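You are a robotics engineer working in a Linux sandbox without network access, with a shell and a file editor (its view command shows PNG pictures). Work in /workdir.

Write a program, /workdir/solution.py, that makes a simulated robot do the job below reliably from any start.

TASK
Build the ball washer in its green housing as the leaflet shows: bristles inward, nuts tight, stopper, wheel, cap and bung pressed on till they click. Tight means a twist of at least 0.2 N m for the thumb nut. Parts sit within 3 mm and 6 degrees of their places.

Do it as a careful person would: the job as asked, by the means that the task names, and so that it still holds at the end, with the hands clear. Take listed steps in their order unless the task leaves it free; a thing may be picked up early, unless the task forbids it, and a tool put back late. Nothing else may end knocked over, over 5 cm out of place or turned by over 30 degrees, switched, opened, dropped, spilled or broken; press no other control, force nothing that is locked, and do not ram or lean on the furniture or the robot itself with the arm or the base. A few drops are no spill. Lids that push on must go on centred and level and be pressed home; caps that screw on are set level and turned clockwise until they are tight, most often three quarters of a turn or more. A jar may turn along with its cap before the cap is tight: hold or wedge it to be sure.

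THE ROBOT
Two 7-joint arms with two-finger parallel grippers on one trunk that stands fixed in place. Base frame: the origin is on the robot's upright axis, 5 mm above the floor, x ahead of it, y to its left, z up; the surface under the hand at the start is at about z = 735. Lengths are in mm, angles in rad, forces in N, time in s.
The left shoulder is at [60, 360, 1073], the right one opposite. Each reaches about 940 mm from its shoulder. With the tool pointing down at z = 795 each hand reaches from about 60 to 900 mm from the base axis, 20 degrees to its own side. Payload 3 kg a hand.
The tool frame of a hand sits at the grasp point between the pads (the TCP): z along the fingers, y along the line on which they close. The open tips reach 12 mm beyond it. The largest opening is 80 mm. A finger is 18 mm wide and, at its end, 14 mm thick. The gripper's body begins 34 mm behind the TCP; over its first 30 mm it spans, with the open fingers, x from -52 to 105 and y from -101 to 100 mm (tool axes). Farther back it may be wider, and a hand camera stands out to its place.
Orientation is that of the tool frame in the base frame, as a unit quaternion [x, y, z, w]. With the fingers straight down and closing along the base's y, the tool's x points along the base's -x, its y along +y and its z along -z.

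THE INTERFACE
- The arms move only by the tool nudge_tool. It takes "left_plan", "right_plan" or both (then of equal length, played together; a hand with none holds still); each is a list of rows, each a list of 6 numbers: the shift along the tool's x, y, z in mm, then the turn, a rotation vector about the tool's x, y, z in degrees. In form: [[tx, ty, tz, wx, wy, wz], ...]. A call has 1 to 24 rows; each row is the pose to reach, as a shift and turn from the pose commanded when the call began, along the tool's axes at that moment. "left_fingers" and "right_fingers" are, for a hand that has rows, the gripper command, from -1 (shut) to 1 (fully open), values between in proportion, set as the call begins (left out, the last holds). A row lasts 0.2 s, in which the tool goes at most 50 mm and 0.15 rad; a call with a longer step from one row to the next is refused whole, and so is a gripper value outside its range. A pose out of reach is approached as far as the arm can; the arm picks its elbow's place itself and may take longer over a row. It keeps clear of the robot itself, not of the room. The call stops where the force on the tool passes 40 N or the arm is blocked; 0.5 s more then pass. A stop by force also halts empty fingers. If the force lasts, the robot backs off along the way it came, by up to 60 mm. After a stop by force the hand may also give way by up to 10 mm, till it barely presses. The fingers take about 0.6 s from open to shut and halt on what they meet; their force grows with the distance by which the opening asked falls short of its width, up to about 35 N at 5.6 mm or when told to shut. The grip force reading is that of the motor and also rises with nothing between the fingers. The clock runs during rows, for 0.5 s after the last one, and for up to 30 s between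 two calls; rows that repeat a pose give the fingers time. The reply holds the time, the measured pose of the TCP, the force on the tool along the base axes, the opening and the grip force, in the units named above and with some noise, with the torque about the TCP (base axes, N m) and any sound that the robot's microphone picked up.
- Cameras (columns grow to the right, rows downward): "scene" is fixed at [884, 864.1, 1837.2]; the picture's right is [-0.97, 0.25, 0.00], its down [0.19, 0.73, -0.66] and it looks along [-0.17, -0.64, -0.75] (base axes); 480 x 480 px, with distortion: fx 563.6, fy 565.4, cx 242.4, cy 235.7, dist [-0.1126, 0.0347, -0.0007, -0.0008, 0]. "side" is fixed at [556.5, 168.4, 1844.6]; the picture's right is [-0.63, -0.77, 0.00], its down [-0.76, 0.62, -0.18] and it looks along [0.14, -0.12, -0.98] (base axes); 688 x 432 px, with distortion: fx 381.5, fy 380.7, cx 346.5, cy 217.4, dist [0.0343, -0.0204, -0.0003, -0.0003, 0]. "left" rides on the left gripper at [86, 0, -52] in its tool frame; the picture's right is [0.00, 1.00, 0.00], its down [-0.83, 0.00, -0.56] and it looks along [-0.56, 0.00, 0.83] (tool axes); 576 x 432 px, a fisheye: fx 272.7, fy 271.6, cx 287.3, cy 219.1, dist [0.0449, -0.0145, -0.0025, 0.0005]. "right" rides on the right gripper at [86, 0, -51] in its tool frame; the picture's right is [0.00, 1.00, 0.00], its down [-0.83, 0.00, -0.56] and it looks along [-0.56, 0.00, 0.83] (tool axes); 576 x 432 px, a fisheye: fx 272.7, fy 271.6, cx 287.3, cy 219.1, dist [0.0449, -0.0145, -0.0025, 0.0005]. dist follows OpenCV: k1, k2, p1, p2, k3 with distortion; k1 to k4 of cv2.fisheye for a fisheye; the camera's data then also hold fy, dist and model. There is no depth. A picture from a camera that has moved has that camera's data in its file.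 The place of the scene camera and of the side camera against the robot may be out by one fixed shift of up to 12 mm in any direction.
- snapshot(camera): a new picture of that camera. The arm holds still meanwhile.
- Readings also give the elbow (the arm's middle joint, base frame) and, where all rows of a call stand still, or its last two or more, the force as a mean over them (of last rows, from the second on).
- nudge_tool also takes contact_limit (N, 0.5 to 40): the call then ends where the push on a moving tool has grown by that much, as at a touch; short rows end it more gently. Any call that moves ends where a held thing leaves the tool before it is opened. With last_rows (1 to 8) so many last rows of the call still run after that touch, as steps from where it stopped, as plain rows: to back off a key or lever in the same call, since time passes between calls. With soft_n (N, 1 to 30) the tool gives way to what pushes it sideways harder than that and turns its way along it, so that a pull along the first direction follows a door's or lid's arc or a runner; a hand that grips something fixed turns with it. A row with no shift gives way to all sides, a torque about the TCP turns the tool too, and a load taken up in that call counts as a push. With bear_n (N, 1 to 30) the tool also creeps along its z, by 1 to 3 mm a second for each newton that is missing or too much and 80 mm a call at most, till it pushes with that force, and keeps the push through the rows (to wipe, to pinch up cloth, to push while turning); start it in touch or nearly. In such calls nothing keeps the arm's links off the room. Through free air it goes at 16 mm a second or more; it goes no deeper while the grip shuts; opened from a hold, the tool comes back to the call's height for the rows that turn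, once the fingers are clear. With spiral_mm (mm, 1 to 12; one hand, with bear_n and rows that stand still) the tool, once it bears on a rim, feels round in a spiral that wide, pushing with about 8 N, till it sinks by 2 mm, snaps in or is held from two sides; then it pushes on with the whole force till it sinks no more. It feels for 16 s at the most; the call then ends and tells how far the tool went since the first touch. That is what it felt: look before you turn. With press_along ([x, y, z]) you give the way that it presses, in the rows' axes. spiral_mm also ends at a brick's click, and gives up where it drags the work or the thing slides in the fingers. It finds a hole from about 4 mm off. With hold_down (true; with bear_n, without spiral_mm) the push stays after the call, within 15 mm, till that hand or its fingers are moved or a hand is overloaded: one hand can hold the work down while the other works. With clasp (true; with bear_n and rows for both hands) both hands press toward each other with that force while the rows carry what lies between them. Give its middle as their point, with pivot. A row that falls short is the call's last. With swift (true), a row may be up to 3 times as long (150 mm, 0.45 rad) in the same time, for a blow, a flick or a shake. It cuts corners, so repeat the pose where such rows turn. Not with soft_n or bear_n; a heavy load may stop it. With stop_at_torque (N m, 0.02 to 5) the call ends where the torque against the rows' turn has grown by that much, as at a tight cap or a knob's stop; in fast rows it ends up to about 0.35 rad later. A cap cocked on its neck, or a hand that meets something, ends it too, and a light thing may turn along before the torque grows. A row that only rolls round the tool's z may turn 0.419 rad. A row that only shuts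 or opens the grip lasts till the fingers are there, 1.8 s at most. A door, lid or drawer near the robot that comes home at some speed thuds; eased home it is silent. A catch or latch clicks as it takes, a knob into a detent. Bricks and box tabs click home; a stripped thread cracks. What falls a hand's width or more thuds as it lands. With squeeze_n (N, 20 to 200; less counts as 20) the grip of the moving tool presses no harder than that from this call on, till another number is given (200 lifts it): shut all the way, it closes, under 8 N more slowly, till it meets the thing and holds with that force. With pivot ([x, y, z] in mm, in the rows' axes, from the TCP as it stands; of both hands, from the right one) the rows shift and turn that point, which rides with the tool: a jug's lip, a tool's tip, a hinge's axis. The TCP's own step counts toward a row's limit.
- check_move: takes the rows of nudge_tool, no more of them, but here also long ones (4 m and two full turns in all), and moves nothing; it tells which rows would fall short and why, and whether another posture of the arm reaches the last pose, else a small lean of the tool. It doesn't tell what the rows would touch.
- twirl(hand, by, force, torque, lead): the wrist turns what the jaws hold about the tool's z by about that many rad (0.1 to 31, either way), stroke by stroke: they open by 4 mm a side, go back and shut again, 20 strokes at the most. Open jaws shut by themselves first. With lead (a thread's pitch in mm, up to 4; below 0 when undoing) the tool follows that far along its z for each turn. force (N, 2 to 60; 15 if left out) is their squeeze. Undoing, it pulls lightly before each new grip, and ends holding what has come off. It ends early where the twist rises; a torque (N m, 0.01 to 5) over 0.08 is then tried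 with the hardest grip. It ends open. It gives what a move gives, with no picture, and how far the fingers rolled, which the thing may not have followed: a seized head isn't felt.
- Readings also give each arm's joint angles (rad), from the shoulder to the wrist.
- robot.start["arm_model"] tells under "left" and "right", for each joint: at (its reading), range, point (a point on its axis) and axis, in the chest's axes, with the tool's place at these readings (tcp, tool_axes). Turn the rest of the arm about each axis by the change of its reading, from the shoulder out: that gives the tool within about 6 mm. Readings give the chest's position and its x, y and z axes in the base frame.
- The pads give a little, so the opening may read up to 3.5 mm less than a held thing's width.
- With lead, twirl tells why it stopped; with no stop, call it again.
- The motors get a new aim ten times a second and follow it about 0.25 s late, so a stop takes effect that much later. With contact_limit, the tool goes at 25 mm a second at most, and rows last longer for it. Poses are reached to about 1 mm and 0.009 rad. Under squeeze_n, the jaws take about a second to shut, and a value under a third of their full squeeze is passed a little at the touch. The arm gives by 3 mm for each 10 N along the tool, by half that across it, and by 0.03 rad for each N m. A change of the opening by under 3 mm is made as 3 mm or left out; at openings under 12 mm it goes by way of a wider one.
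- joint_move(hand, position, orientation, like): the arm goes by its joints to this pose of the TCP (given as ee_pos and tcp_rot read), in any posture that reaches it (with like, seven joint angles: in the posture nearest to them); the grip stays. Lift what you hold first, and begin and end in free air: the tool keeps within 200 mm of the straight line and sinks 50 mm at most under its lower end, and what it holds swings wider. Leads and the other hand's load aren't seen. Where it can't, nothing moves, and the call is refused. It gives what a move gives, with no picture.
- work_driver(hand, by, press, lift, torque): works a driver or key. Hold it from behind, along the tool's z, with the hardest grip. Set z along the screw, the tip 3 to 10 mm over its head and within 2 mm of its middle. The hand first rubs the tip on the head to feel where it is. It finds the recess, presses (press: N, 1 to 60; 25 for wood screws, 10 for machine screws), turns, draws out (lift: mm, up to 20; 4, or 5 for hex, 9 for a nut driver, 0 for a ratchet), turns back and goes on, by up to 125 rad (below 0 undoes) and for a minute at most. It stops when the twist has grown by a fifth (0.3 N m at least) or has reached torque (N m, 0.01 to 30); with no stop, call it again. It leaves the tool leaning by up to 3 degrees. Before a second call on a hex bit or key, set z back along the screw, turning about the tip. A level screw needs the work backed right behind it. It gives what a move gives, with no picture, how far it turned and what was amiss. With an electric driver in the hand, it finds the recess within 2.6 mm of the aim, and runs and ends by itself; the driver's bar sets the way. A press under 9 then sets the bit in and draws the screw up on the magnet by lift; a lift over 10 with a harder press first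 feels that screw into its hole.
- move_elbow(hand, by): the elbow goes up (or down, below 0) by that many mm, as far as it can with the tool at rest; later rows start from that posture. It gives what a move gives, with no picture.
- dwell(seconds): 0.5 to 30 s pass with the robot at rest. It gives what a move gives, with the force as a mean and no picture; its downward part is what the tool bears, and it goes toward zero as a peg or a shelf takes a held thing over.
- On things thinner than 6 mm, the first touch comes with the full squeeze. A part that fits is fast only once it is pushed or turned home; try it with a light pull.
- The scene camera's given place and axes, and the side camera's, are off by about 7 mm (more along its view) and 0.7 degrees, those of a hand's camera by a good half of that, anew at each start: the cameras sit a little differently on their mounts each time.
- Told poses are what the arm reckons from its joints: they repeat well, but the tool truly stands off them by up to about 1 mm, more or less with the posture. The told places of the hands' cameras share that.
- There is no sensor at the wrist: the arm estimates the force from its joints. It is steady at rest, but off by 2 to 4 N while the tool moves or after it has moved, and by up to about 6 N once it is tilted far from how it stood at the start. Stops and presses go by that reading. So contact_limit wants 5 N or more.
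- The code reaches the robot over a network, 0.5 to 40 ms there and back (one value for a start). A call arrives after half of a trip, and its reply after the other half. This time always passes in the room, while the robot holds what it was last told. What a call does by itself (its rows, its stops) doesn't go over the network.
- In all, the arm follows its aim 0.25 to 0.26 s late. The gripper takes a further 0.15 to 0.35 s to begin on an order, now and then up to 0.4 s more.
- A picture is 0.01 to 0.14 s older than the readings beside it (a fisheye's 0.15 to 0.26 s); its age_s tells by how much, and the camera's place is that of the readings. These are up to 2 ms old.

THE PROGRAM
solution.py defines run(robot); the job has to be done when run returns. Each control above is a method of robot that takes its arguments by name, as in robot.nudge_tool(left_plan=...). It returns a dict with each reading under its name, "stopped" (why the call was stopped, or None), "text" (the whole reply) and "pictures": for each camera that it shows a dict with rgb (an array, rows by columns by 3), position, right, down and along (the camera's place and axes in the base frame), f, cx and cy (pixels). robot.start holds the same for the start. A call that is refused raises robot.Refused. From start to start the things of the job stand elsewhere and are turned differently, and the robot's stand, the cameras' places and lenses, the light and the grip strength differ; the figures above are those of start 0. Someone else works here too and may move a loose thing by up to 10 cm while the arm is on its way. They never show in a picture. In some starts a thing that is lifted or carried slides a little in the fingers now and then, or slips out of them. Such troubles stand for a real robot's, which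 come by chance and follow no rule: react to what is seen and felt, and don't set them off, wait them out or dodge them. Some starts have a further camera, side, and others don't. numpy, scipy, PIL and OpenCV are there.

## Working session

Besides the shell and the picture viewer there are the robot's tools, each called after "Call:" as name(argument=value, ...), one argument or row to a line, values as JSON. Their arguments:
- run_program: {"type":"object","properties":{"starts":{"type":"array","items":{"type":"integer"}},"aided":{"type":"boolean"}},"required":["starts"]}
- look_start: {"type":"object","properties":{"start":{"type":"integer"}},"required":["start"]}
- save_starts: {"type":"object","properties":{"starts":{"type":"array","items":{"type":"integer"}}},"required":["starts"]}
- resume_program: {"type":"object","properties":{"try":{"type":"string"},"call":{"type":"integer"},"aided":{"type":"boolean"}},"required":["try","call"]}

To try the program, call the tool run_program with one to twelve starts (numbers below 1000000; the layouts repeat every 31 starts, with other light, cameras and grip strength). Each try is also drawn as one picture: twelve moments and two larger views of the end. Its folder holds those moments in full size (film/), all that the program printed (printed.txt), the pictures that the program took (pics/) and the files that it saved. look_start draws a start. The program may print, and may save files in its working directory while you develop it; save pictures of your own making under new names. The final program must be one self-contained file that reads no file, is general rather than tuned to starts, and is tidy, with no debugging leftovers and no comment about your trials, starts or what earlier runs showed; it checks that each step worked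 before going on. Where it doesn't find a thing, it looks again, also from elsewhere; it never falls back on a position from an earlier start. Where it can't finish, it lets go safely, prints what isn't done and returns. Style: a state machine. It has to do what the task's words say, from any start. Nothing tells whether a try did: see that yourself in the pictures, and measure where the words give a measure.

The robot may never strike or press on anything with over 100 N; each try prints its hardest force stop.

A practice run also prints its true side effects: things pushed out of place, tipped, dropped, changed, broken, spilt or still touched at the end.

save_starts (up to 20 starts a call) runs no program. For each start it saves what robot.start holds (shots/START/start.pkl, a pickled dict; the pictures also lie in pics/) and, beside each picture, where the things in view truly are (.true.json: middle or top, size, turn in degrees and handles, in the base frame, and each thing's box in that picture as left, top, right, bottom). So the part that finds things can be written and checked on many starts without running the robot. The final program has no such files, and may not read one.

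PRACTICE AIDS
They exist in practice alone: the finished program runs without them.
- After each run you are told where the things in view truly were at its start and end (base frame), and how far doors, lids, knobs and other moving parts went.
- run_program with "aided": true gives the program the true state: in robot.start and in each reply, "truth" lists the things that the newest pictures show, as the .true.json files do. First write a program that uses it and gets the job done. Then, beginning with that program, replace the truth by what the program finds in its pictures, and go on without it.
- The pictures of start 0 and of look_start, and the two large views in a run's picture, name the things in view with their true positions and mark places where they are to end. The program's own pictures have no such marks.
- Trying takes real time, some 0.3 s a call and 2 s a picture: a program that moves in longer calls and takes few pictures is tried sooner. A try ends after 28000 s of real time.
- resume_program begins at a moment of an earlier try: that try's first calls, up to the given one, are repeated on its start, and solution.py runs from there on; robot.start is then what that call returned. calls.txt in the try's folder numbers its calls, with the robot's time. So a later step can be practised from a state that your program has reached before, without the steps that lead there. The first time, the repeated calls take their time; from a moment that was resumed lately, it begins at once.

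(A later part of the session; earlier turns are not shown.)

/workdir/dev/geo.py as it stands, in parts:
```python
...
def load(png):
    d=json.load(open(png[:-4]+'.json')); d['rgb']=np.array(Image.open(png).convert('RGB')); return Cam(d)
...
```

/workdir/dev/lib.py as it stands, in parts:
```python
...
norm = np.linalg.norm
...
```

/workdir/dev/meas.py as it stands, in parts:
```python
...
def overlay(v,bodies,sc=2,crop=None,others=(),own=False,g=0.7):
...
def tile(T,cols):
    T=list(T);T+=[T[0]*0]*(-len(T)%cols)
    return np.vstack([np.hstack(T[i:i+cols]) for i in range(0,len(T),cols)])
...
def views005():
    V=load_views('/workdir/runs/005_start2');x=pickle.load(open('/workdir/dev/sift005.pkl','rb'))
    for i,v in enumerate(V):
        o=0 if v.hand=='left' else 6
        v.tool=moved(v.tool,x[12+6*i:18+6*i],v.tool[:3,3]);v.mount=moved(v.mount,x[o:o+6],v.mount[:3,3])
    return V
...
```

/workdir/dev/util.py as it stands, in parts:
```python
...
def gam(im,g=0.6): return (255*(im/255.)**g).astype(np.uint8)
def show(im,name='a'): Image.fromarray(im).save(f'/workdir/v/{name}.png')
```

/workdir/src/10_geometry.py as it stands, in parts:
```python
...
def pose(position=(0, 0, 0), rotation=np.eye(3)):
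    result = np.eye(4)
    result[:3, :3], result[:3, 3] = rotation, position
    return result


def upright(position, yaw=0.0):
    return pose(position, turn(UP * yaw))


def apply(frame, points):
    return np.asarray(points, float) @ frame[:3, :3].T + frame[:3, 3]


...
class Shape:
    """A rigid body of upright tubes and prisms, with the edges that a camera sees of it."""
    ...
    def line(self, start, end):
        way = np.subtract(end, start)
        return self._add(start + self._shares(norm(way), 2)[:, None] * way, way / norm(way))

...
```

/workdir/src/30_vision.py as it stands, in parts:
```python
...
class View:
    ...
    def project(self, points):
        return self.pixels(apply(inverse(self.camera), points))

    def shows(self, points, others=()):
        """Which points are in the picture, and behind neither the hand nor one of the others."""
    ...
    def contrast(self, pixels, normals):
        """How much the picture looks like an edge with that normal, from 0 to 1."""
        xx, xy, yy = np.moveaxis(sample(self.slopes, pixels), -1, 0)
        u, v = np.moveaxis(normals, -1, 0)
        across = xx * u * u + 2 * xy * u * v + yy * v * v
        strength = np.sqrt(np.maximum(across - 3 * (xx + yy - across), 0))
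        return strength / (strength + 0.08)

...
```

```bash
cd /workdir && cat dev/meas.py dev/geo.py dev/util.py dev/logview.py dev/mont.py; cat dev/m_housing.py
```

```text
from lib import *
from util import show,gam,grid
import pickle
NOM=pose((86,0,-52),np.array([[0,1,0],[-np.cos(np.radians(34.2)),0,-np.sin(np.radians(34.2))],[-np.sin(np.radians(34.2)),0,np.cos(np.radians(34.2))]]).T)
def load_views(run):
    L=pickle.load(open(run+'/log.pkl','rb'));V=[]
    told={}
    for h in('left','right'):
        ms=[]
        for l in L:
            if l['hand']==h:
                c=camera_pose(l['pic']);R=c[:3,:3]@NOM[:3,:3].T
                ms.append(R.T@(c[:3,3]-l['read'][h+'_ee_pos']))
        if ms: told[h]=pose(np.mean(ms,0),NOM[:3,:3])
    for l in L:
        h=l['hand'];v=View(l['pic'],camera_pose(l['pic'])@inverse(told[h]),told[h],l['read'][h+'_width']);v.hand=h;v.tag=l['tag'];v.raw=np.asarray(l['pic']['rgb']);V.append(v)
    return V
def overlay(v,bodies,sc=2,crop=None,others=(),own=False,g=0.7):
    im=gam(cv2.resize(v.raw,None,fx=sc,fy=sc,interpolation=cv2.INTER_CUBIC),g)
    allp=[]
    for s,f in bodies:
        m=Match(v,s,f,2,others,own)
        px=m.found-m.normals*m.offsets[:,None]; allp.append(px)
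        for p,a in zip(px,m.agreeing()):
            cv2.circle(im,tuple((((p+0.5)*sc-0.5)*16).astype(int)),16,(0,255,255) if a else (255,0,255),-1,cv2.LINE_AA,4)
    if crop:
        P=np.vstack(allp); c=((P.min(0)+P.max(0))/2*sc).astype(int) if len(P) else np.array([crop,crop])
        im=cv2.copyMakeBorder(im,crop,crop,crop,crop,cv2.BORDER_CONSTANT)[c[1]+crop//2:c[1]+crop//2+crop,c[0]+crop//2:c[0]+crop//2+crop]
    return im
def tile(T,cols):
    T=list(T);T+=[T[0]*0]*(-len(T)%cols)
    return np.vstack([np.hstack(T[i:i+cols]) for i in range(0,len(T),cols)])
def shape_fit(make,par,frame,views,free,reaches,pose_spread,mounts=None,jitter=0.0,others=(),ps=5):
    """fit pose + named shape parameters (+ mounts, + per view offsets)"""
    par=dict(par);hands=sorted({v.hand for v in views}) if mounts is not None else []
    nv=len(views) if jitter else 0
    x=np.zeros(6+len(free)+6*len(hands)+6*nv)
    spread=np.r_[pose_spread,[ps]*len(free),[6,6,6,.8,.8,.8]*len(hands),[jitter]*0,([jitter]*3+[jitter/8]*3)*nv]
    tools=[v.tool for v in views];m0=[v.mount for v in views];piv=frame[:3,3].copy()
    cache={}
    def unpack(x):
        key=tuple(x[6:6+len(free)])
        p=dict(par)
        for k,d in zip(free,key): p[k]+=d
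        if key not in cache: cache[key]=make(**p)
        o=6+len(free)
        for i,v in enumerate(views):
            if hands: j=o+6*hands.index(v.hand); v.mount=moved(m0[i],x[j:j+6],m0[i][:3,3])
            if nv: j=o+6*len(hands)+6*i; v.tool=moved(tools[i],x[j:j+6],tools[i][:3,3])
        return cache[key],moved(frame,x[:6],piv),p
    for reach in reaches:
        s,f,p=unpack(x);M=[];S=[]
        for v in views: M.append(Match(v,s,f,reach,others));S.append(v.seen)
        n0=len(s.edges);base=s
        def err(x):
            s,f,_=unpack(x);E=[]
            if len(s.edges)!=n0: s=base
            for m,seen in zip(M,S):
                c=m.view.camera
                m.points=s.outline((inverse(f)@c)[:3,3])[0][seen]
                E.append(m.errors(inverse(c)@f))
            return np.concatenate(E)
        x=robust_step(err,np.concatenate([m.weights for m in M]),x,spread,max(0.7,reach/3))
    s,f,p=unpack(x)
    print('support',[round(float(m.agreeing().mean()),2) for m in M],'med',np.round(np.median(np.abs(err(x))),2))
    print('pose',f[:3,3].round(2),round(yaw_of(f),2),round(tilt_of(f),2),{k:round(float(p[k]),2) for k in free})
    o=6+len(free)
    for i,h in enumerate(hands):
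        print(h,x[o+6*i:o+6*i+6].round(2)); mounts[h]=[v.mount for v in views if v.hand==h][0]
    if nv and hands: print(x[o+6*len(hands):].reshape(-1,6).round(2))
    return s,f,p
def views005():
    V=load_views('/workdir/runs/005_start2');x=pickle.load(open('/workdir/dev/sift005.pkl','rb'))
    for i,v in enumerate(V):
        o=0 if v.hand=='left' else 6
        v.tool=moved(v.tool,x[12+6*i:18+6*i],v.tool[:3,3]);v.mount=moved(v.mount,x[o:o+6],v.mount[:3,3])
    return V
def pview(v,o,ex,ey,w,h,scale):
    a,b=np.meshgrid(np.arange(w),np.arange(h))
    P=np.asarray(o,float)+((a-w/2)/scale)[...,None]*np.asarray(ex,float)+((b-h/2)/scale)[...,None]*np.asarray(ey,float)
    m=v.project(P).astype(np.float32)
    return cv2.remap(v.raw,m[...,0],m[...,1],cv2.INTER_CUBIC)
def tri(obs):
    from scipy.optimize import least_squares
    v=obs[0][0];r=least_squares(lambda P:np.concatenate([v.project(P)-uv for v,uv in obs]),apply(v.camera,(0,0,180)))
    return r.x,np.abs(r.fun).max()
import numpy as np, cv2, json
from PIL import Image
class Cam:
    def __init__(s,d):
        s.p=np.array(d['position'],float)
        R=np.array([d['right'],d['down'],d['along']],float)
        u,_,vt=np.linalg.svd(R); s.R=u@vt
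        s.f=np.array([d['f'],d.get('fy',d['f'])]); s.c=np.array([d['cx'],d['cy']])
        s.dist=np.array(d.get('dist',[0]*5),float); s.fish=d.get('model')=='fisheye'
        s.rgb=d.get('rgb')
    def proj(s,P):
        q=(np.asarray(P,float)-s.p)@s.R.T
        if s.fish:
            r=np.hypot(q[...,0],q[...,1])+1e-12; t=np.arctan2(r,q[...,2]); k=s.dist; t2=t*t
            td=t*(1+t2*(k[0]+t2*(k[1]+t2*(k[2]+t2*k[3]))))
            return q[...,:2]*(td/r)[...,None]*s.f+s.c
        x=q[...,0]/q[...,2];y=q[...,1]/q[...,2];r2=x*x+y*y;k=s.dist
        g=1+r2*(k[0]+r2*(k[1]+r2*k[4]))
        return np.stack([x*g+2*k[2]*x*y+k[3]*(r2+2*x*x),y*g+k[2]*(r2+2*y*y)+2*k[3]*x*y],-1)*s.f+s.c
    def ray(s,uv):
        uv=np.asarray(uv,float)
        m=(uv-s.c)/s.f
        if s.fish:
            td=np.linalg.norm(m,axis=-1)+1e-12;t=td.copy();k=s.dist
            for _ in range(12):
                t2=t*t
                t=t-(t*(1+t2*(k[0]+t2*(k[1]+t2*(k[2]+t2*k[3]))))-td)/(1+t2*(3*k[0]+t2*(5*k[1]+t2*(7*k[2]+9*t2*k[3]))))
            d=np.concatenate([m*(np.sin(t)/td)[...,None],np.cos(t)[...,None]],-1)
        else:
            K=np.array([[s.f[0],0,s.c[0]],[0,s.f[1],s.c[1]],[0,0,1]])
            n=cv2.undistortPoints(uv.reshape(-1,1,2),K,s.dist).reshape(uv.shape)
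            d=np.concatenate([n,np.ones(n.shape[:-1]+(1,))],-1); d/=np.linalg.norm(d,axis=-1,keepdims=True)
        return d@s.R
    def onz(s,uv,z):
        d=s.ray(uv); return s.p+d*((z-s.p[2])/d[...,2])[...,None]
def load(png):
    d=json.load(open(png[:-4]+'.json')); d['rgb']=np.array(Image.open(png).convert('RGB')); return Cam(d)
def tri(obs):
    A=np.zeros((3,3));b=np.zeros(3)
    for c,uv in obs:
        d=c.ray(np.array([uv]))[0];M=np.eye(3)-np.outer(d,d);A+=M;b+=M@c.p
    P=np.linalg.solve(A,b)
    return P,[np.round(c.proj(P)-uv,1) for c,uv in obs]
def plane_view(c,o,ex,ey,w,h,scale,interp=cv2.INTER_CUBIC):
    u,v=np.meshgrid(np.arange(w),np.arange(h))
    P=np.asarray(o,float)+((u-w/2)/scale)[...,None]*np.asarray(ex,float)+((v-h/2)/scale)[...,None]*np.asarray(ey,float)
    m=c.proj(P).astype(np.float32)
    return cv2.remap(c.rgb,m[...,0],m[...,1],interp)
import json,glob,pickle,numpy as np
from geo import *
def truth(s):
    seen={};
    for f in sorted(glob.glob(f'/workdir/shots/{s}/pics/*.true.json')):
        for t in json.load(open(f))['things']:
            t.pop('box',None); seen[json.dumps(t)]=t
    return list(seen.values())
def cams(s): return {k:load(f'/workdir/shots/{s}/pics/000_{k}.png') for k in('side','scene','left','right')}
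def tablez(s): return [t for t in truth(s) if t['name']=='thumb nut'][0]['foot_top_z'][0]
def grid(im,scale,step=10,lab=20,flipx=1,flipy=1,x0=0,y0=0):
    im=im.copy();h,w=im.shape[:2];o=im.copy()
    for ax,n,fl,c0 in ((0,w,flipx,x0),(1,h,flipy,y0)):
        half=n/2/scale
        for v in np.arange(np.ceil((c0-half)/step)*step,c0+half,step):
            q=int(round(n/2+fl*(v-c0)*scale))
            big=abs(v/lab-round(v/lab))<1e-6
            cv2.line(o,(q,0) if ax==0 else (0,q),(q,h) if ax==0 else (w,q),(0,255,255) if big else (160,160,255),1)
            if big:
                for t in (im,o): cv2.putText(t,f'{v:g}',(q+2,12) if ax==0 else (2,q-2),0,0.42,(255,255,0),1)
    return cv2.addWeighted(im,0.7,o,0.3,0)
def gam(im,g=0.6): return (255*(im/255.)**g).astype(np.uint8)
def show(im,name='a'): Image.fromarray(im).save(f'/workdir/v/{name}.png')
import sys,pickle,numpy as np
from PIL import Image, ImageDraw
# logview.py run scale cols idx...
L=pickle.load(open(sys.argv[1]+'/log.pkl','rb'));sc=float(sys.argv[2]);cols=int(sys.argv[3]);idx=list(map(int,sys.argv[4:]))
w,h=int(576*sc),int(432*sc)
M=Image.new('RGB',(w*min(cols,len(idx)),h*((len(idx)+cols-1)//cols)))
for k,i in enumerate(idx):
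    im=Image.fromarray(np.asarray(L[i]['pic']['rgb'],np.uint8)).resize((w,h),Image.LANCZOS).rotate(180)
    d=ImageDraw.Draw(im); t=f"{i} {L[i]['tag']}"; d.rectangle((0,0,6*len(t)+4,12),fill=(0,0,0)); d.text((2,0),t,fill=(255,255,0))
    M.paste(im,((k%cols)*w,(k//cols)*h))
M.save('/workdir/v/a.png')
import sys
from PIL import Image, ImageDraw
# mont.py out scale cols rot files...
out,sc,cols,rot=sys.argv[1],float(sys.argv[2]),int(sys.argv[3]),int(sys.argv[4])
fs=sys.argv[5:]
ims=[Image.open(f).convert('RGB') for f in fs]
ims=[i.resize((int(i.width*sc),int(i.height*sc)),Image.LANCZOS).rotate(rot) for i in ims]
w=max(i.width for i in ims);h=max(i.height for i in ims)
M=Image.new('RGB',(w*min(cols,len(ims)),h*((len(ims)+cols-1)//cols)))
for k,(i,f) in enumerate(zip(ims,fs)):
    d=ImageDraw.Draw(i); t=f.split('/')[-1][:-4]; d.rectangle((0,0,6*len(t)+4,12),fill=(0,0,0)); d.text((2,0),t,fill=(255,255,0))
    M.paste(i,((k%cols)*w,(k//cols)*h))
M.save(out)
from meas import *
V=views005()
def make(hx,hy,ox,t,ro,ri,zw,rf,zf,sr,sa,sp,zs,st,zt,**k):
    s=Shape(3.0)
    s.prism(rectangle(-hx+ox,hx+ox,-hy,hy),0,t)
    for a,b in ((1,1),(-1,-1)):
      for z in (0,t):
        s.line((a*hx+ox,-hy+14,z),(a*hx+ox,hy-14,z)); s.line((-hx+14,b*hy,z),(hx-14,b*hy,z))
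    s.tube(ro,t,zw,ri,edges='top').tube(rf,zf-4,zf,ro,edges='').circle(rf,zf)
    for a in (0,sa,-sa):
        s.tube(sp,t,zs,at=polar(sr,a)).tube(st,zs,zt,at=polar(sr,a),edges='flank')
    for n in 'abc':
        s.tube(k[n+'r'],t,k[n+'z'],k[n+'b'],at=(k[n+'x'],k[n+'y']))
    for at in ((k['s1'],k['s1']),(0,k['s2']),(0,-k['s2']),(-k['s5'],0)): s.circle(k['s3'],k['s4'],at)
    s.tube(k['pr'],t,k['pz'])
    return s
par=dict(hx=120,hy=120,ox=-2,t=8,ro=76,ri=72,zw=63,rf=84,zf=47,sr=99,sa=115,sp=7,zs=79.4,st=3,zt=97,
 ax=92.5,ay=-98,ar=10.5,ab=5.5,az=36, bx=-102,by=-91,br=13.5,bb=8.5,bz=36, cx=-101,cy=93,cr=11,cb=6,cz=28,s1=103,s2=107,s5=109,s3=5,s4=8.5,pr=3.5,pz=57)
H=[v for v in V if v.tag in('H','Hside')]
mounts={}
f=upright((749.2,-10.5,750),-5.5)
s,f,p=shape_fit(make,par,f,H,[k for k in par if k!='zt'],[6,5,4,3,3,3,3],[10,10,0.01,.01,.01,3],ps=3)
s,f,p=shape_fit(make,p,f,H,[k for k in par if k!='zt'],[3,2,2,2],[10,10,0.01,.01,.01,3],mounts,0.3)
pickle.dump((mounts,f,p,[v.tool for v in H]),open('cal005.pkl','wb'))
show(tile([overlay(H[i],[(s,f)],1.7) for i in (1,4,7,12)],2))
```

View /workdir/start0/pics/000_scene.png

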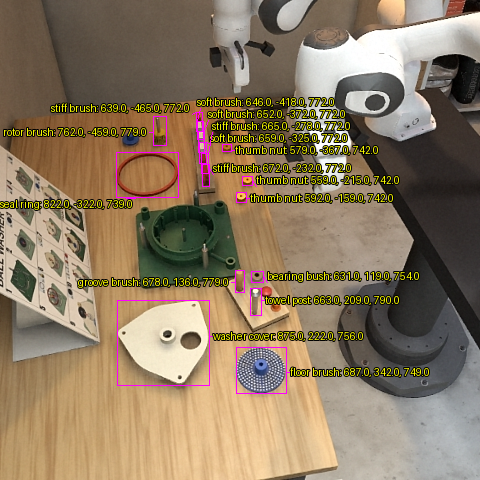

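```bash
cd /workdir && python dev/logview.py runs/005_start2 1.2 2 1 4 14 31 && ls runs/005_start2 runs/006_start14 runs/006_start14/pics
```

```text
runs/005_start2:
calls.txt
film
film.png
log.pkl
pics
printed.txt
solution.py

runs/006_start14:
calls.txt
film
film.png
leaf.pkl
log.pkl
pics
printed.txt
solution.py

runs/006_start14/pics:
000_left.json
000_left.png
000_right.json
000_right.png
000_scene.json
000_scene.png
000_side.json
000_side.png
004_right.json
004_right.png
006_right.json
006_right.png
008_right.json
008_right.png
011_right.json
011_right.png
013_right.json
013_right.png
015_right.json
015_right.png
018_right.json
018_right.png
020_right.json
020_right.png
022_right.json
022_right.png
025_right.json
025_right.png
027_right.json
027_right.png
029_right.json
029_right.png
```

View /workdir/v/a.png

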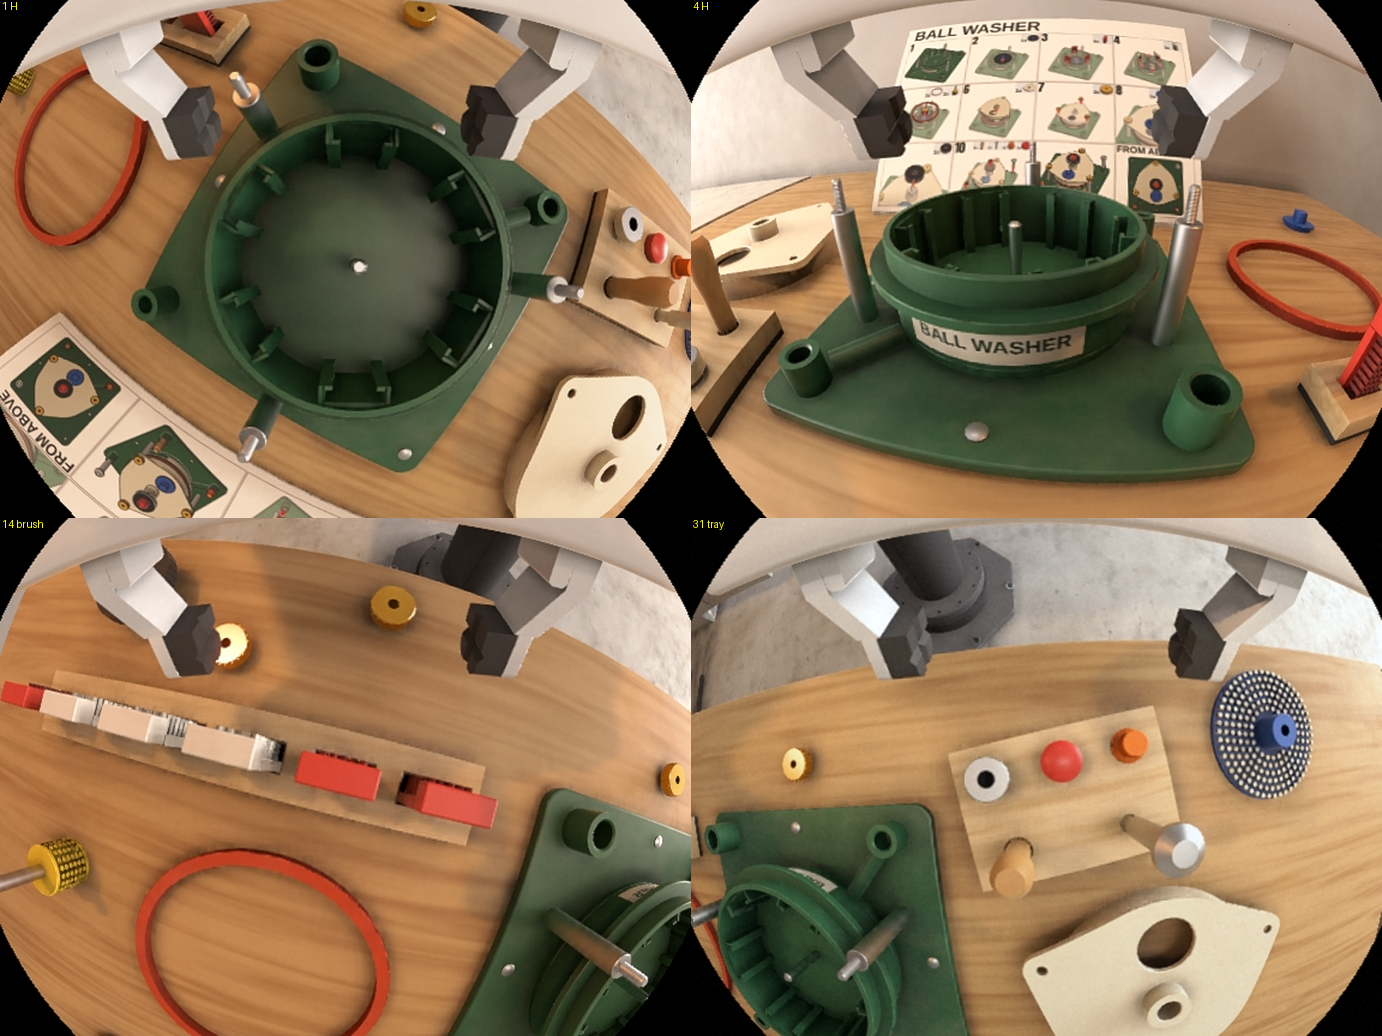

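```bash
cd /workdir && ls v && cat solution.py | tail -25 && python - <<'E'
import pickle
d=pickle.load(open('runs/006_start14/leaf.pkl','rb'));print(type(d), d if not isinstance(d,dict) else d.keys())
E
python dev/logview.py runs/006_start14 1.0 3 0 1 2 3 4 5 6 7 8 9 10 11
```

```text
a.png
all_scene.png
all_side.png
leaf14.png
leaf19.png
leaf21.png
top0.png
top1.png
top2.png
        if via:
            p0,R0=s.pose(h)
            if p0[2]<via: s.move(h,[*p0[:2],via],R0)
            s.move(h,[*p[:2],max(via,p[2])],R)
        s.move(h,p,R,hold=3)
        print(tag,h,'at',p.round(),s.last[h+'_ee_pos'],s.last[h+'_joint angles'],dist)
        return s.snap(h,tag)
def run(robot):
    b=Bot(robot)
    key=round(robot.start['left_ee_pos'][0])
    BL,BR,h={585:((966,24),(854,-380),'right'),636:((926,32),(898,-390),'right'),505:((966,352),(1018,-60),'left')}[key]
    z=[t for t in robot.start['truth'] if t['name']=='thumb nut'][0]['foot_top_z'][0]
    BL=np.array([*BL,z]);BR=np.array([*BR,z]); e=(BR-BL)/np.linalg.norm(BR-BL); back=np.array([-e[1],e[0],0])
    up=back*145+[0,0,270]
    o='left' if h=='right' else 'right'
    b.move(o,[500,SH[o][1]*1.2,1100])
    for v,tilt in ((0.74,50),(0.46,40),(0.17,25)):
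        for u in (0.875,0.625,0.375,0.125):
            t=BL+u*(BR-BL)+v*up
            yaw=azim(h,t)*0.8;R=ori(yaw,tilt,0);al=R@np.array([-0.56,0,0.83])
            d=140
            while stretch(h,t-al*d-R@np.array([86,0,-52.]),R)>708: d+=5
            b.look(h,t,d,yaw,tilt,0,f'{u} {v}',z+112)
    b.save()
    pickle.dump((BL,BR,up),open('leaf.pkl','wb'))
<class 'tuple'> (array([966.,  24., 738.]), array([ 854., -380.,  738.]), array([139.72989908, -38.73700173, 270.        ]))
```

View /workdir/v/a.png

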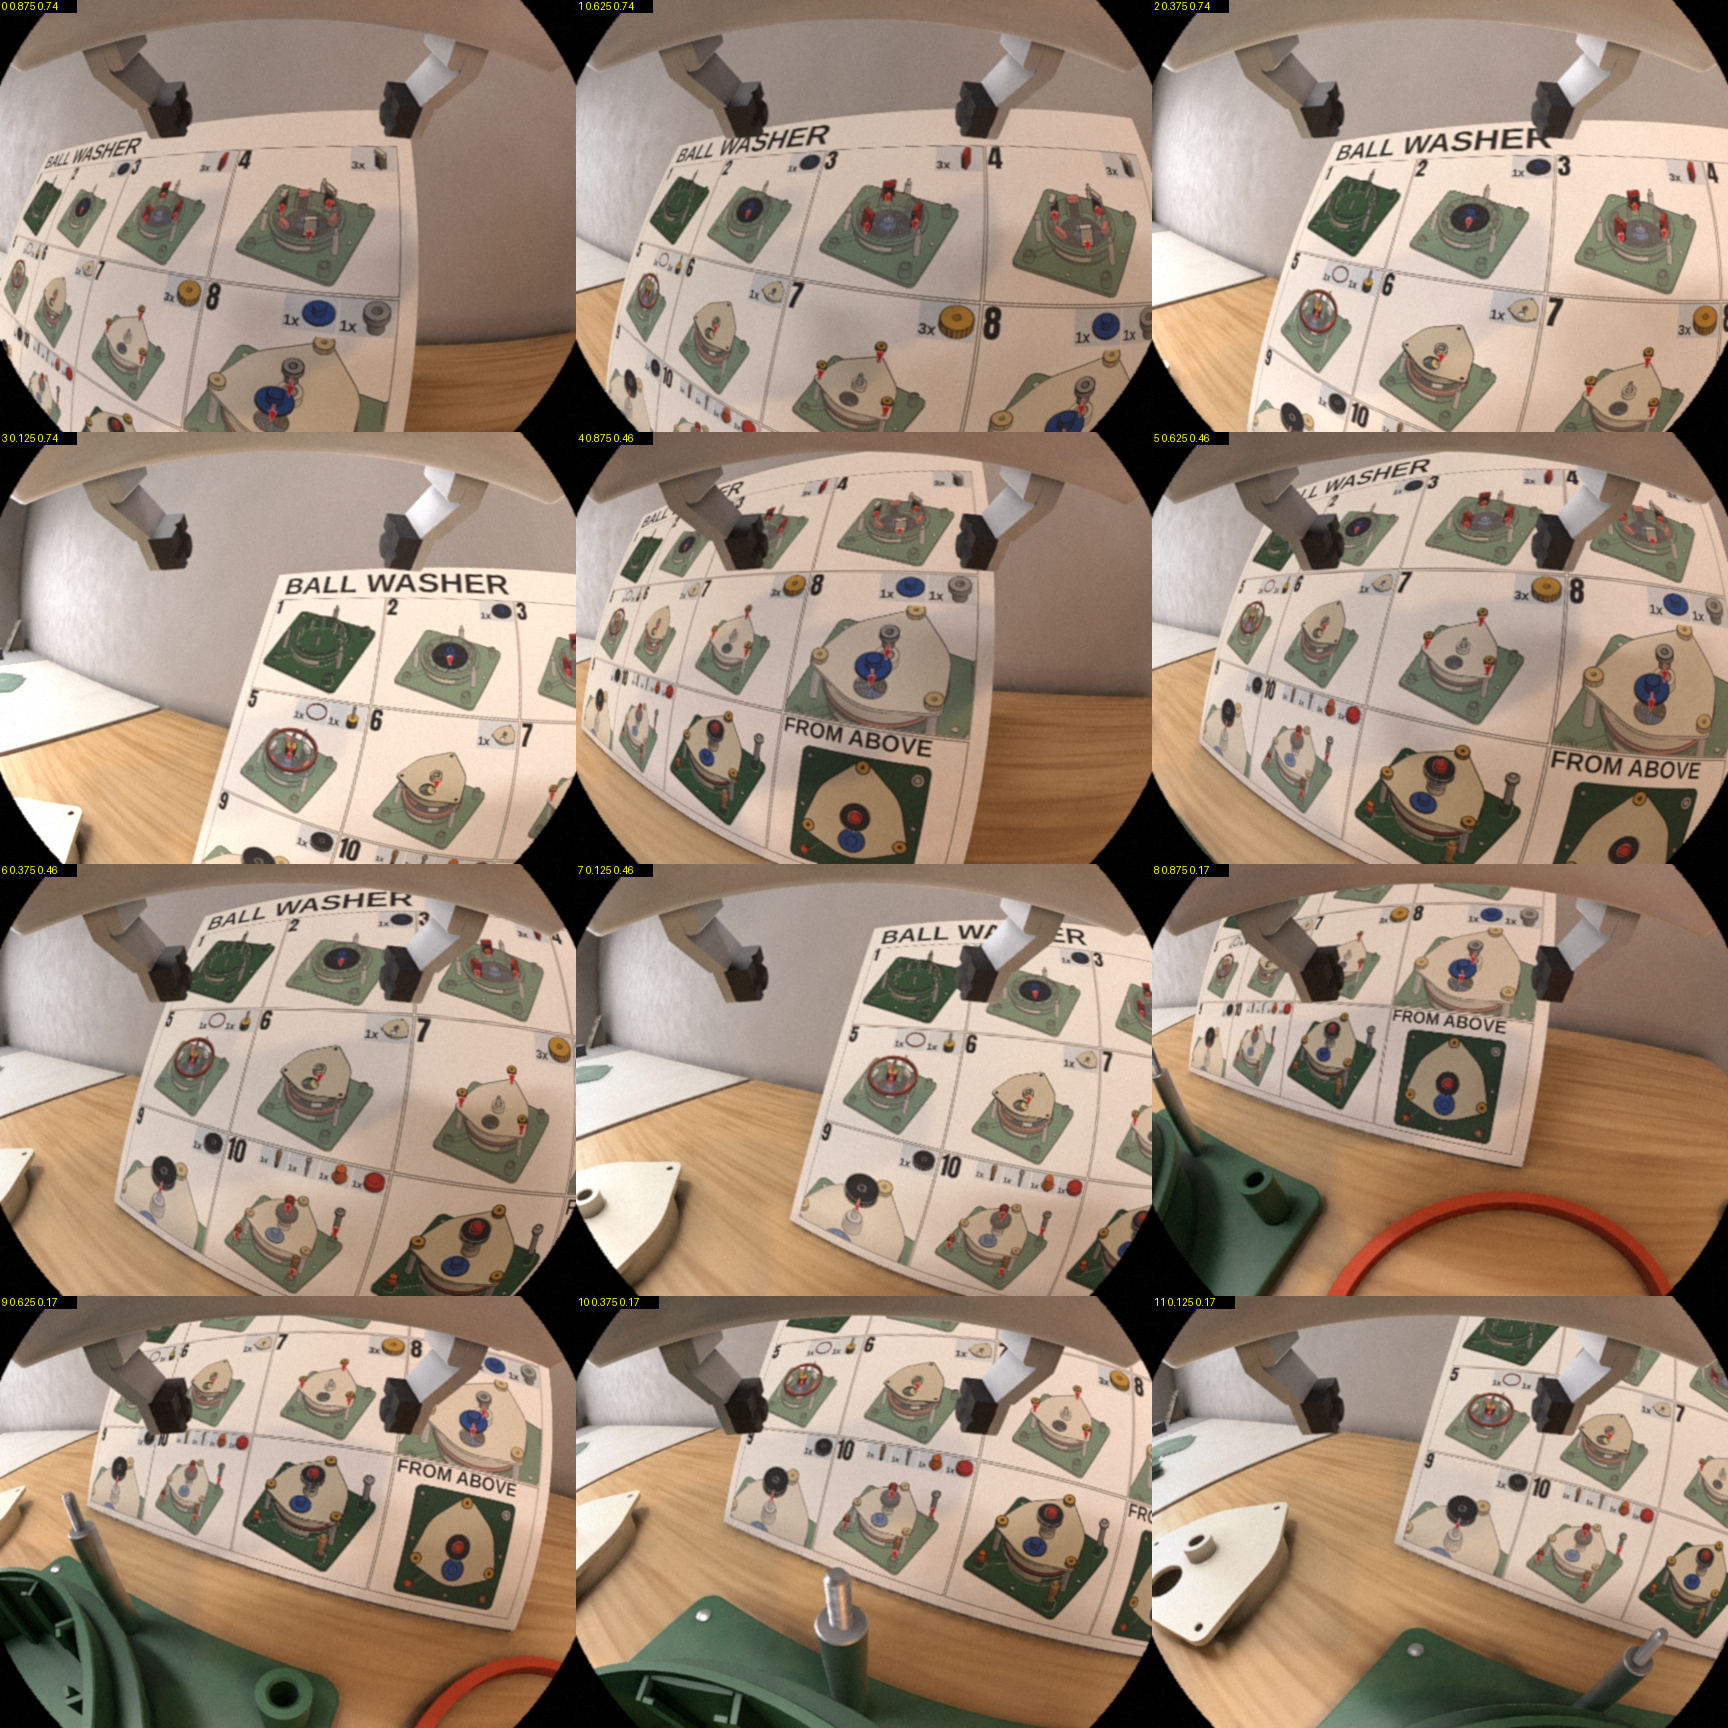

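```bash
cd /workdir/dev && cat > t1.py <<'E'
from meas import *
V=views005()
T=[]
for i in (31,14,8):
    im=V[i].raw
    for x0 in (80,376):
        T.append(gam(cv2.resize(im[280:410,x0:x0+120],None,fx=4,fy=4,interpolation=cv2.INTER_CUBIC),0.55))
show(tile([T[0],T[1],T[3]],3))
for i in (31,14): print(V[i].mount.round(3),V[i].width)
E
python t1.py
```

```text
[[ 7.0000e-03 -8.2800e-01 -5.6000e-01  8.4472e+01]
 [ 1.0000e+00  0.0000e+00  1.3000e-02  3.7900e+00]
 [-1.0000e-02 -5.6000e-01  8.2800e-01 -5.0352e+01]
 [ 0.0000e+00  0.0000e+00  0.0000e+00  1.0000e+00]] 79.9
[[ 5.0000e-03 -8.2800e-01 -5.6100e-01  8.4204e+01]
 [ 1.0000e+00  3.0000e-03  3.0000e-03 -2.0330e+00]
 [-1.0000e-03 -5.6100e-01  8.2800e-01 -4.8536e+01]
 [ 0.0000e+00  0.0000e+00  0.0000e+00  1.0000e+00]] 79.9
```

View /workdir/v/a.png

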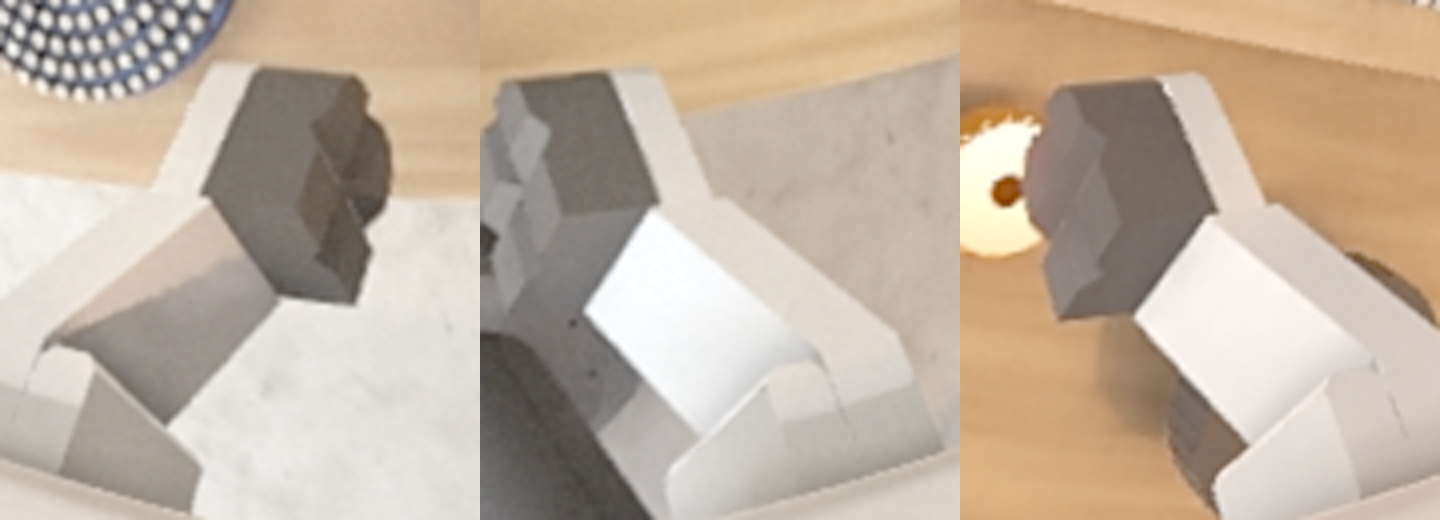

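```bash
cd /workdir/dev && cat > t1.py <<'E'
from meas import *
V=views005()
def finger(a,b,c,d,e,f,g,h,i):
    s=Shape(1.0)
    s.line((a,-4.5,8.8),(a,11,8.8)).line((b,-5.7,-7.5),(b,-5.7,7.5)).line((2,c,8.8),(10,c,8.8)).line((1,d,-8.8),(9.5,d,-8.8))
    s.line((e,-3,8.8),(e,11,8.8)).line((f,-6,9),(g,-22,10.4)).line((h,-8,-9),(i,-21,-10.4))
    return s
par=dict(a=10.5,b=10,c=12.2,d=-5.7,e=14.3,f=16,g=25,h=11.3,i=18)
def frames(w): return [pose((0,sd*w/2,0),np.array([[0,0,1],[sd,0,0],[0,1,0]])) for sd in (1,-1)]
T=[]
for k in (31,14):
    v=V[k]
    im=overlay(v,[(finger(**par),v.tool@f) for f in frames(v.width)],4,own=True)
    T+= [im[280*4:390*4,x0*4:(x0+100)*4] for x0 in (90,386)]
show(tile(T,4))
E
python t1.py; cat > t2.py <<'E'
from meas import *
V=views005()
T=[]
for i in (4,5,29,30):
    v=V[i];c=v.project(np.array([749,-10.75,800])).astype(int)
    im=cv2.copyMakeBorder(v.raw,200,200,200,200,0)[c[1]+200-85:c[1]+200+85,c[0]+200-135:c[0]+200+135]
    T.append(gam(cv2.resize(im,None,fx=2.7,fy=2.7,interpolation=cv2.INTER_CUBIC),0.5)[::-1,::-1])
show(tile(T,2),'b')
E
python t2.py
```

```text
(no output)
```

View /workdir/v/a.png

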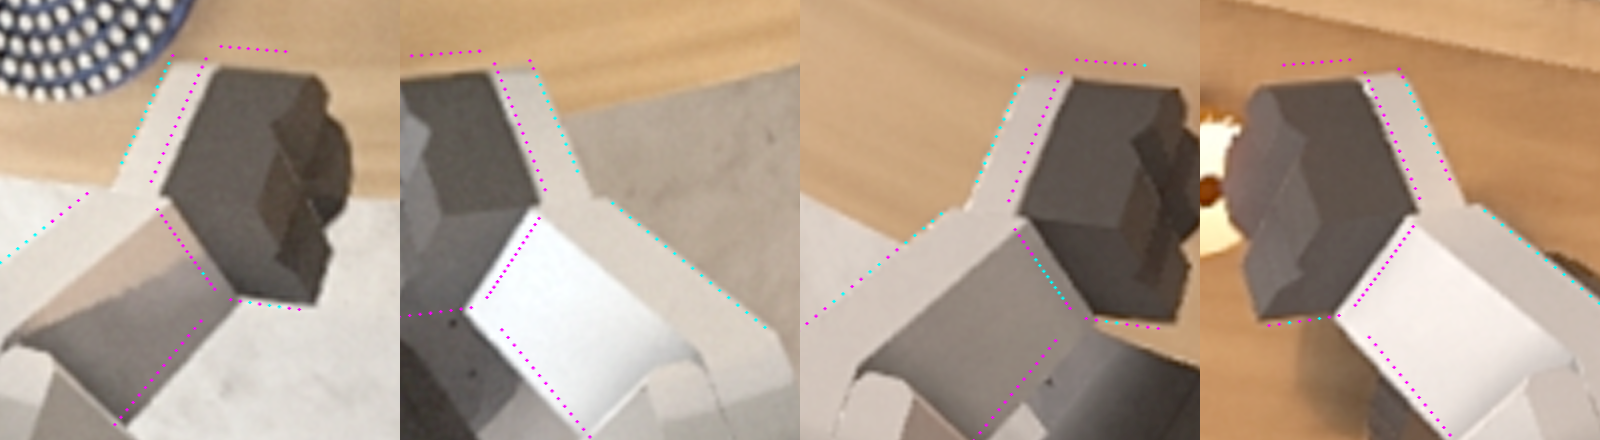

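View /workdir/v/b.png

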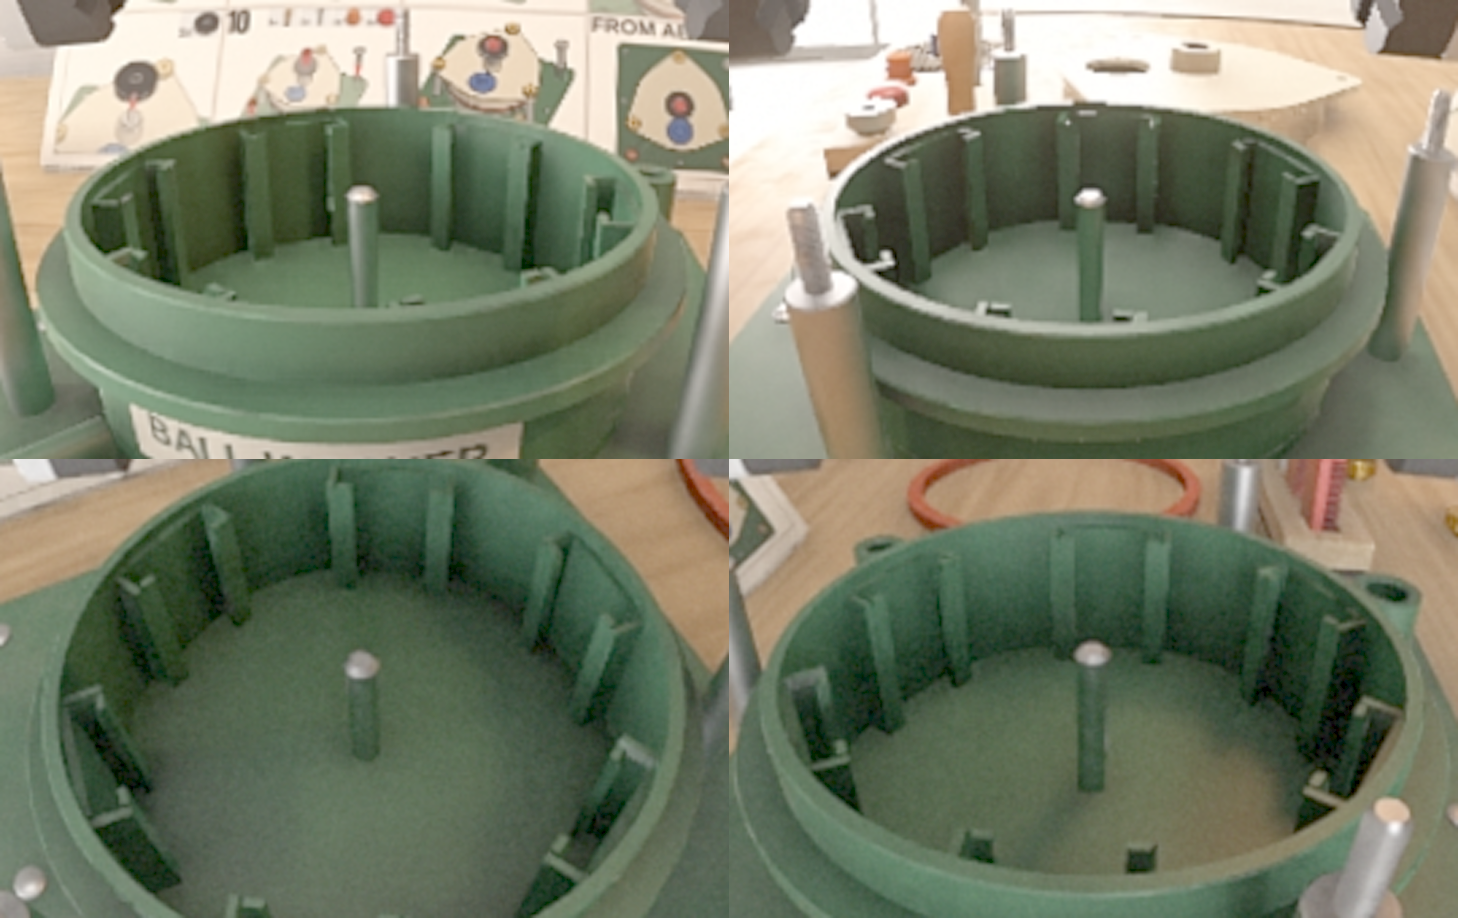

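```bash
cd /workdir/dev && cat > m_h2.py <<'E'
from meas import *
V=views005()
H=[v for v in V if v.tag in('H','Hside')]
f=upright((749.0,-10.75,750.2),-5.5)
# score circles (r,z) by mean contrast over all views
def score(r,z,arc=None):
    a=np.radians(np.arange(0,360,3.));P=np.c_[r*np.cos(a),r*np.sin(a),z+0*a];T=np.c_[-np.sin(a),np.cos(a),0*a]
    tot=0
    for v,m in zip(H,masks):
        p=v.project(apply(f,P));q=v.project(apply(f,P+T*.1))-p;q/=norm(q,axis=1,keepdims=True)
        c=v.contrast(p,q[:,::-1]*(1,-1));tot+=(c*m).sum()
    return tot
a=np.radians(np.arange(0,360,3.));masks=[v.shows(apply(f,np.c_[80*np.cos(a),80*np.sin(a),55+0*a])) for v in H]
R=np.arange(68,94,.4);Z=np.arange(70,38,-.4)
S=np.array([[score(r,z) for r in R] for z in Z])
from scipy.ndimage import maximum_filter
for i,j in zip(*np.where((S==maximum_filter(S,5))&(S>np.percentile(S,75)))): print(round(R[j],1),round(Z[i],1),round(S[i,j]))
S=(S-S.min())/(S.max()-S.min())
show(cv2.resize((S**2*255).astype(np.uint8),None,fx=6,fy=6,interpolation=cv2.INTER_CUBIC))
E
time python m_h2.py
```

```text
74.0 65.2 1166
78.0 64.4 919
72.0 60.8 507
82.4 60.8 569
84.4 57.2 533
79.2 52.8 667
87.6 50.8 570
88.8 47.2 503
82.8 45.6 547
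real	0m8.173s
user	0m8.197s
sys	0m0.176s
```

View /workdir/v/a.png

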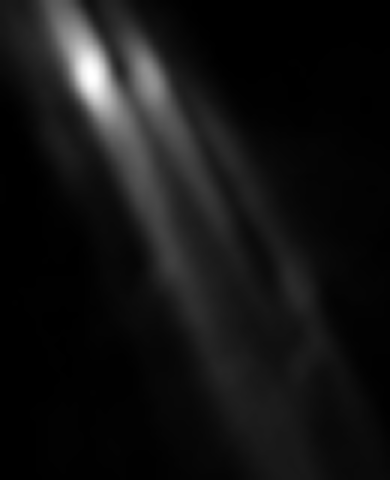

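```bash
cd /workdir && df -h . | tail -1; du -sh runs/* shots; ls runs/005_start2/pics | wc -l; head -c 900 runs/005_start2/calls.txt; python - <<'E'
import pickle,glob,numpy as np
from PIL import Image
L=pickle.load(open('runs/005_start2/log.pkl','rb'))
F=sorted(f for f in glob.glob('runs/005_start2/pics/*.png') if '/000_' not in f)
print(len(L),len(F),F[:3],[int(np.abs(np.asarray(Image.open(f).convert('RGB')).astype(int)-l['pic']['rgb']).max()) for l,f in zip(L,F)][:5])
print(L[0]['read'])
s=pickle.load(open('shots/0/start.pkl','rb'));print(s.keys());print(s['arm_model']['right'])
E
```

```text
/dev/vda        252G  1.8G   80G   3% /
9.6M	runs/003_start2
6.9M	runs/004_start2
47M	runs/005_start2
18M	runs/006_start14
19M	runs/006_start19
18M	runs/006_start21
177M	shots
88
1 2.0 s nudge_tool
2 7.3 s nudge_tool
3 9.4 s nudge_tool
4 10.7 s nudge_tool
5 10.7 s snapshot
6 11.6 s nudge_tool
7 12.3 s nudge_tool
8 13.8 s nudge_tool
9 13.8 s snapshot
10 14.8 s nudge_tool
11 16.2 s nudge_tool
12 17.5 s nudge_tool
13 17.5 s snapshot
14 18.2 s nudge_tool
15 23.5 s nudge_tool
16 24.6 s nudge_tool
17 26.0 s nudge_tool
18 26.0 s snapshot
19 26.7 s nudge_tool
20 28.6 s nudge_tool
21 30.1 s nudge_tool
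22 30.1 s snapshot
23 31.0 s nudge_tool
24 34.5 s nudge_tool
25 35.8 s nudge_tool
26 35.8 s snapshot
27 36.6 s nudge_tool
28 38.4 s nudge_tool
29 39.7 s nudge_tool
30 39.7 s snapshot
31 40.4 s nudge_tool
32 44.9 s nudge_tool
33 46.6 s nudge_tool
34 46.6 s snapshot
35 47.7 s nudge_tool
36 50.2 s nudge_tool
37 52.1 s nudge_tool
38 52.1 s snapshot
39 53.6 s nudge_tool
40 56.9 s nudge_tool
41 58.8 s nudge_tool
42 58.8 s snapshot
43 60.2 s nudge_tool
44 62.8 s nudge_tool
45 64.4 40 40 ['runs/005_start2/pics/006_right.png', 'runs/005_start2/pics/011_right.png', 'runs/005_start2/pics/016_right.png'] [0, 0, 0, 0, 0]
{'right_ee_pos': [710.1, -40.5, 899.2], 'right_tcp_rot': [0.931, 0.215, 0.287, -0.065], 'right_contact_force': [-1.2, 0.9, -1.2], 'right_mean force': [-0.64, 0.97, -1.8], 'right_moment': [-0.07, -0.33, -0.13], 'right_width': 79.9, 'right_grasp_force': 0.0, 'right_joint angles': [0.26, 0.616, 0.145, 1.89, -0.576, 0.056, -2.677], 'right_elbow': [298.1, -283.8, 1284.0], "right joints allow a turn about the tool's z of": [6.109, -1.396]}
dict_keys(['stopped', 'text', 'clock', 'left_ee_pos', 'left_tcp_rot', 'left_contact_force', 'left_moment', 'left_width', 'left_grasp_force', 'left_joint angles', 'left_elbow', 'right_ee_pos', 'right_tcp_rot', 'right_contact_force', 'right_moment', 'right_width', 'right_grasp_force', 'right_joint angles', 'right_elbow', 'chest position', 'chest axes', 'pictures', 'arm_model'])
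{'at': [0.0562, -0.03002, 0.02601, 2.24973, 0.00209, 0.92328, 0.08168], 'range': [[-2.86234, 2.86234], [-1.72788, 1.72788], [-2.86234, 2.86234], [0.10472, 3.03687], [-2.86234, 2.86234], [-0.57596, 3.12414], [-3.64774, 2.07694]], 'point': [[60.0, -360.0, 0.0], [60.0, -360.0, 0.0], [50.5, -360.5, 315.9], [132.7, -353.8, 318.3], [487.3, -324.6, 152.0], [487.3, -324.6, 152.0], [574.9, -317.4, 44.8]], 'axis': [[0.0, 0.0, 1.0], [-0.0562, 0.9984, 0.0], [-0.03, -0.0017, 0.9996], [-0.0822, 0.9966, -0.0008], [0.794, 0.065, -0.6044], [-0.0809, 0.9967, 0.001], [-0.0016, 0.0008, -1.0]], 'slides': [False, False, False, False, False, False, False], 'tcp': [574.7, -317.4, -55.2], 'tool_axes': [[-1.0, 0.0008, 0.0016], [0.0008, 1.0, 0.0008], [-0.0016, 0.0008, -1.0]]}
```

```bash
cd /workdir && python dev/mont.py v/a.png 0.55 6 0 $(for i in 1 3 4 6 7 8 12 16 18 23 28 30; do echo shots/$i/pics/000_scene.png; done)
```

```text
(no output)
```

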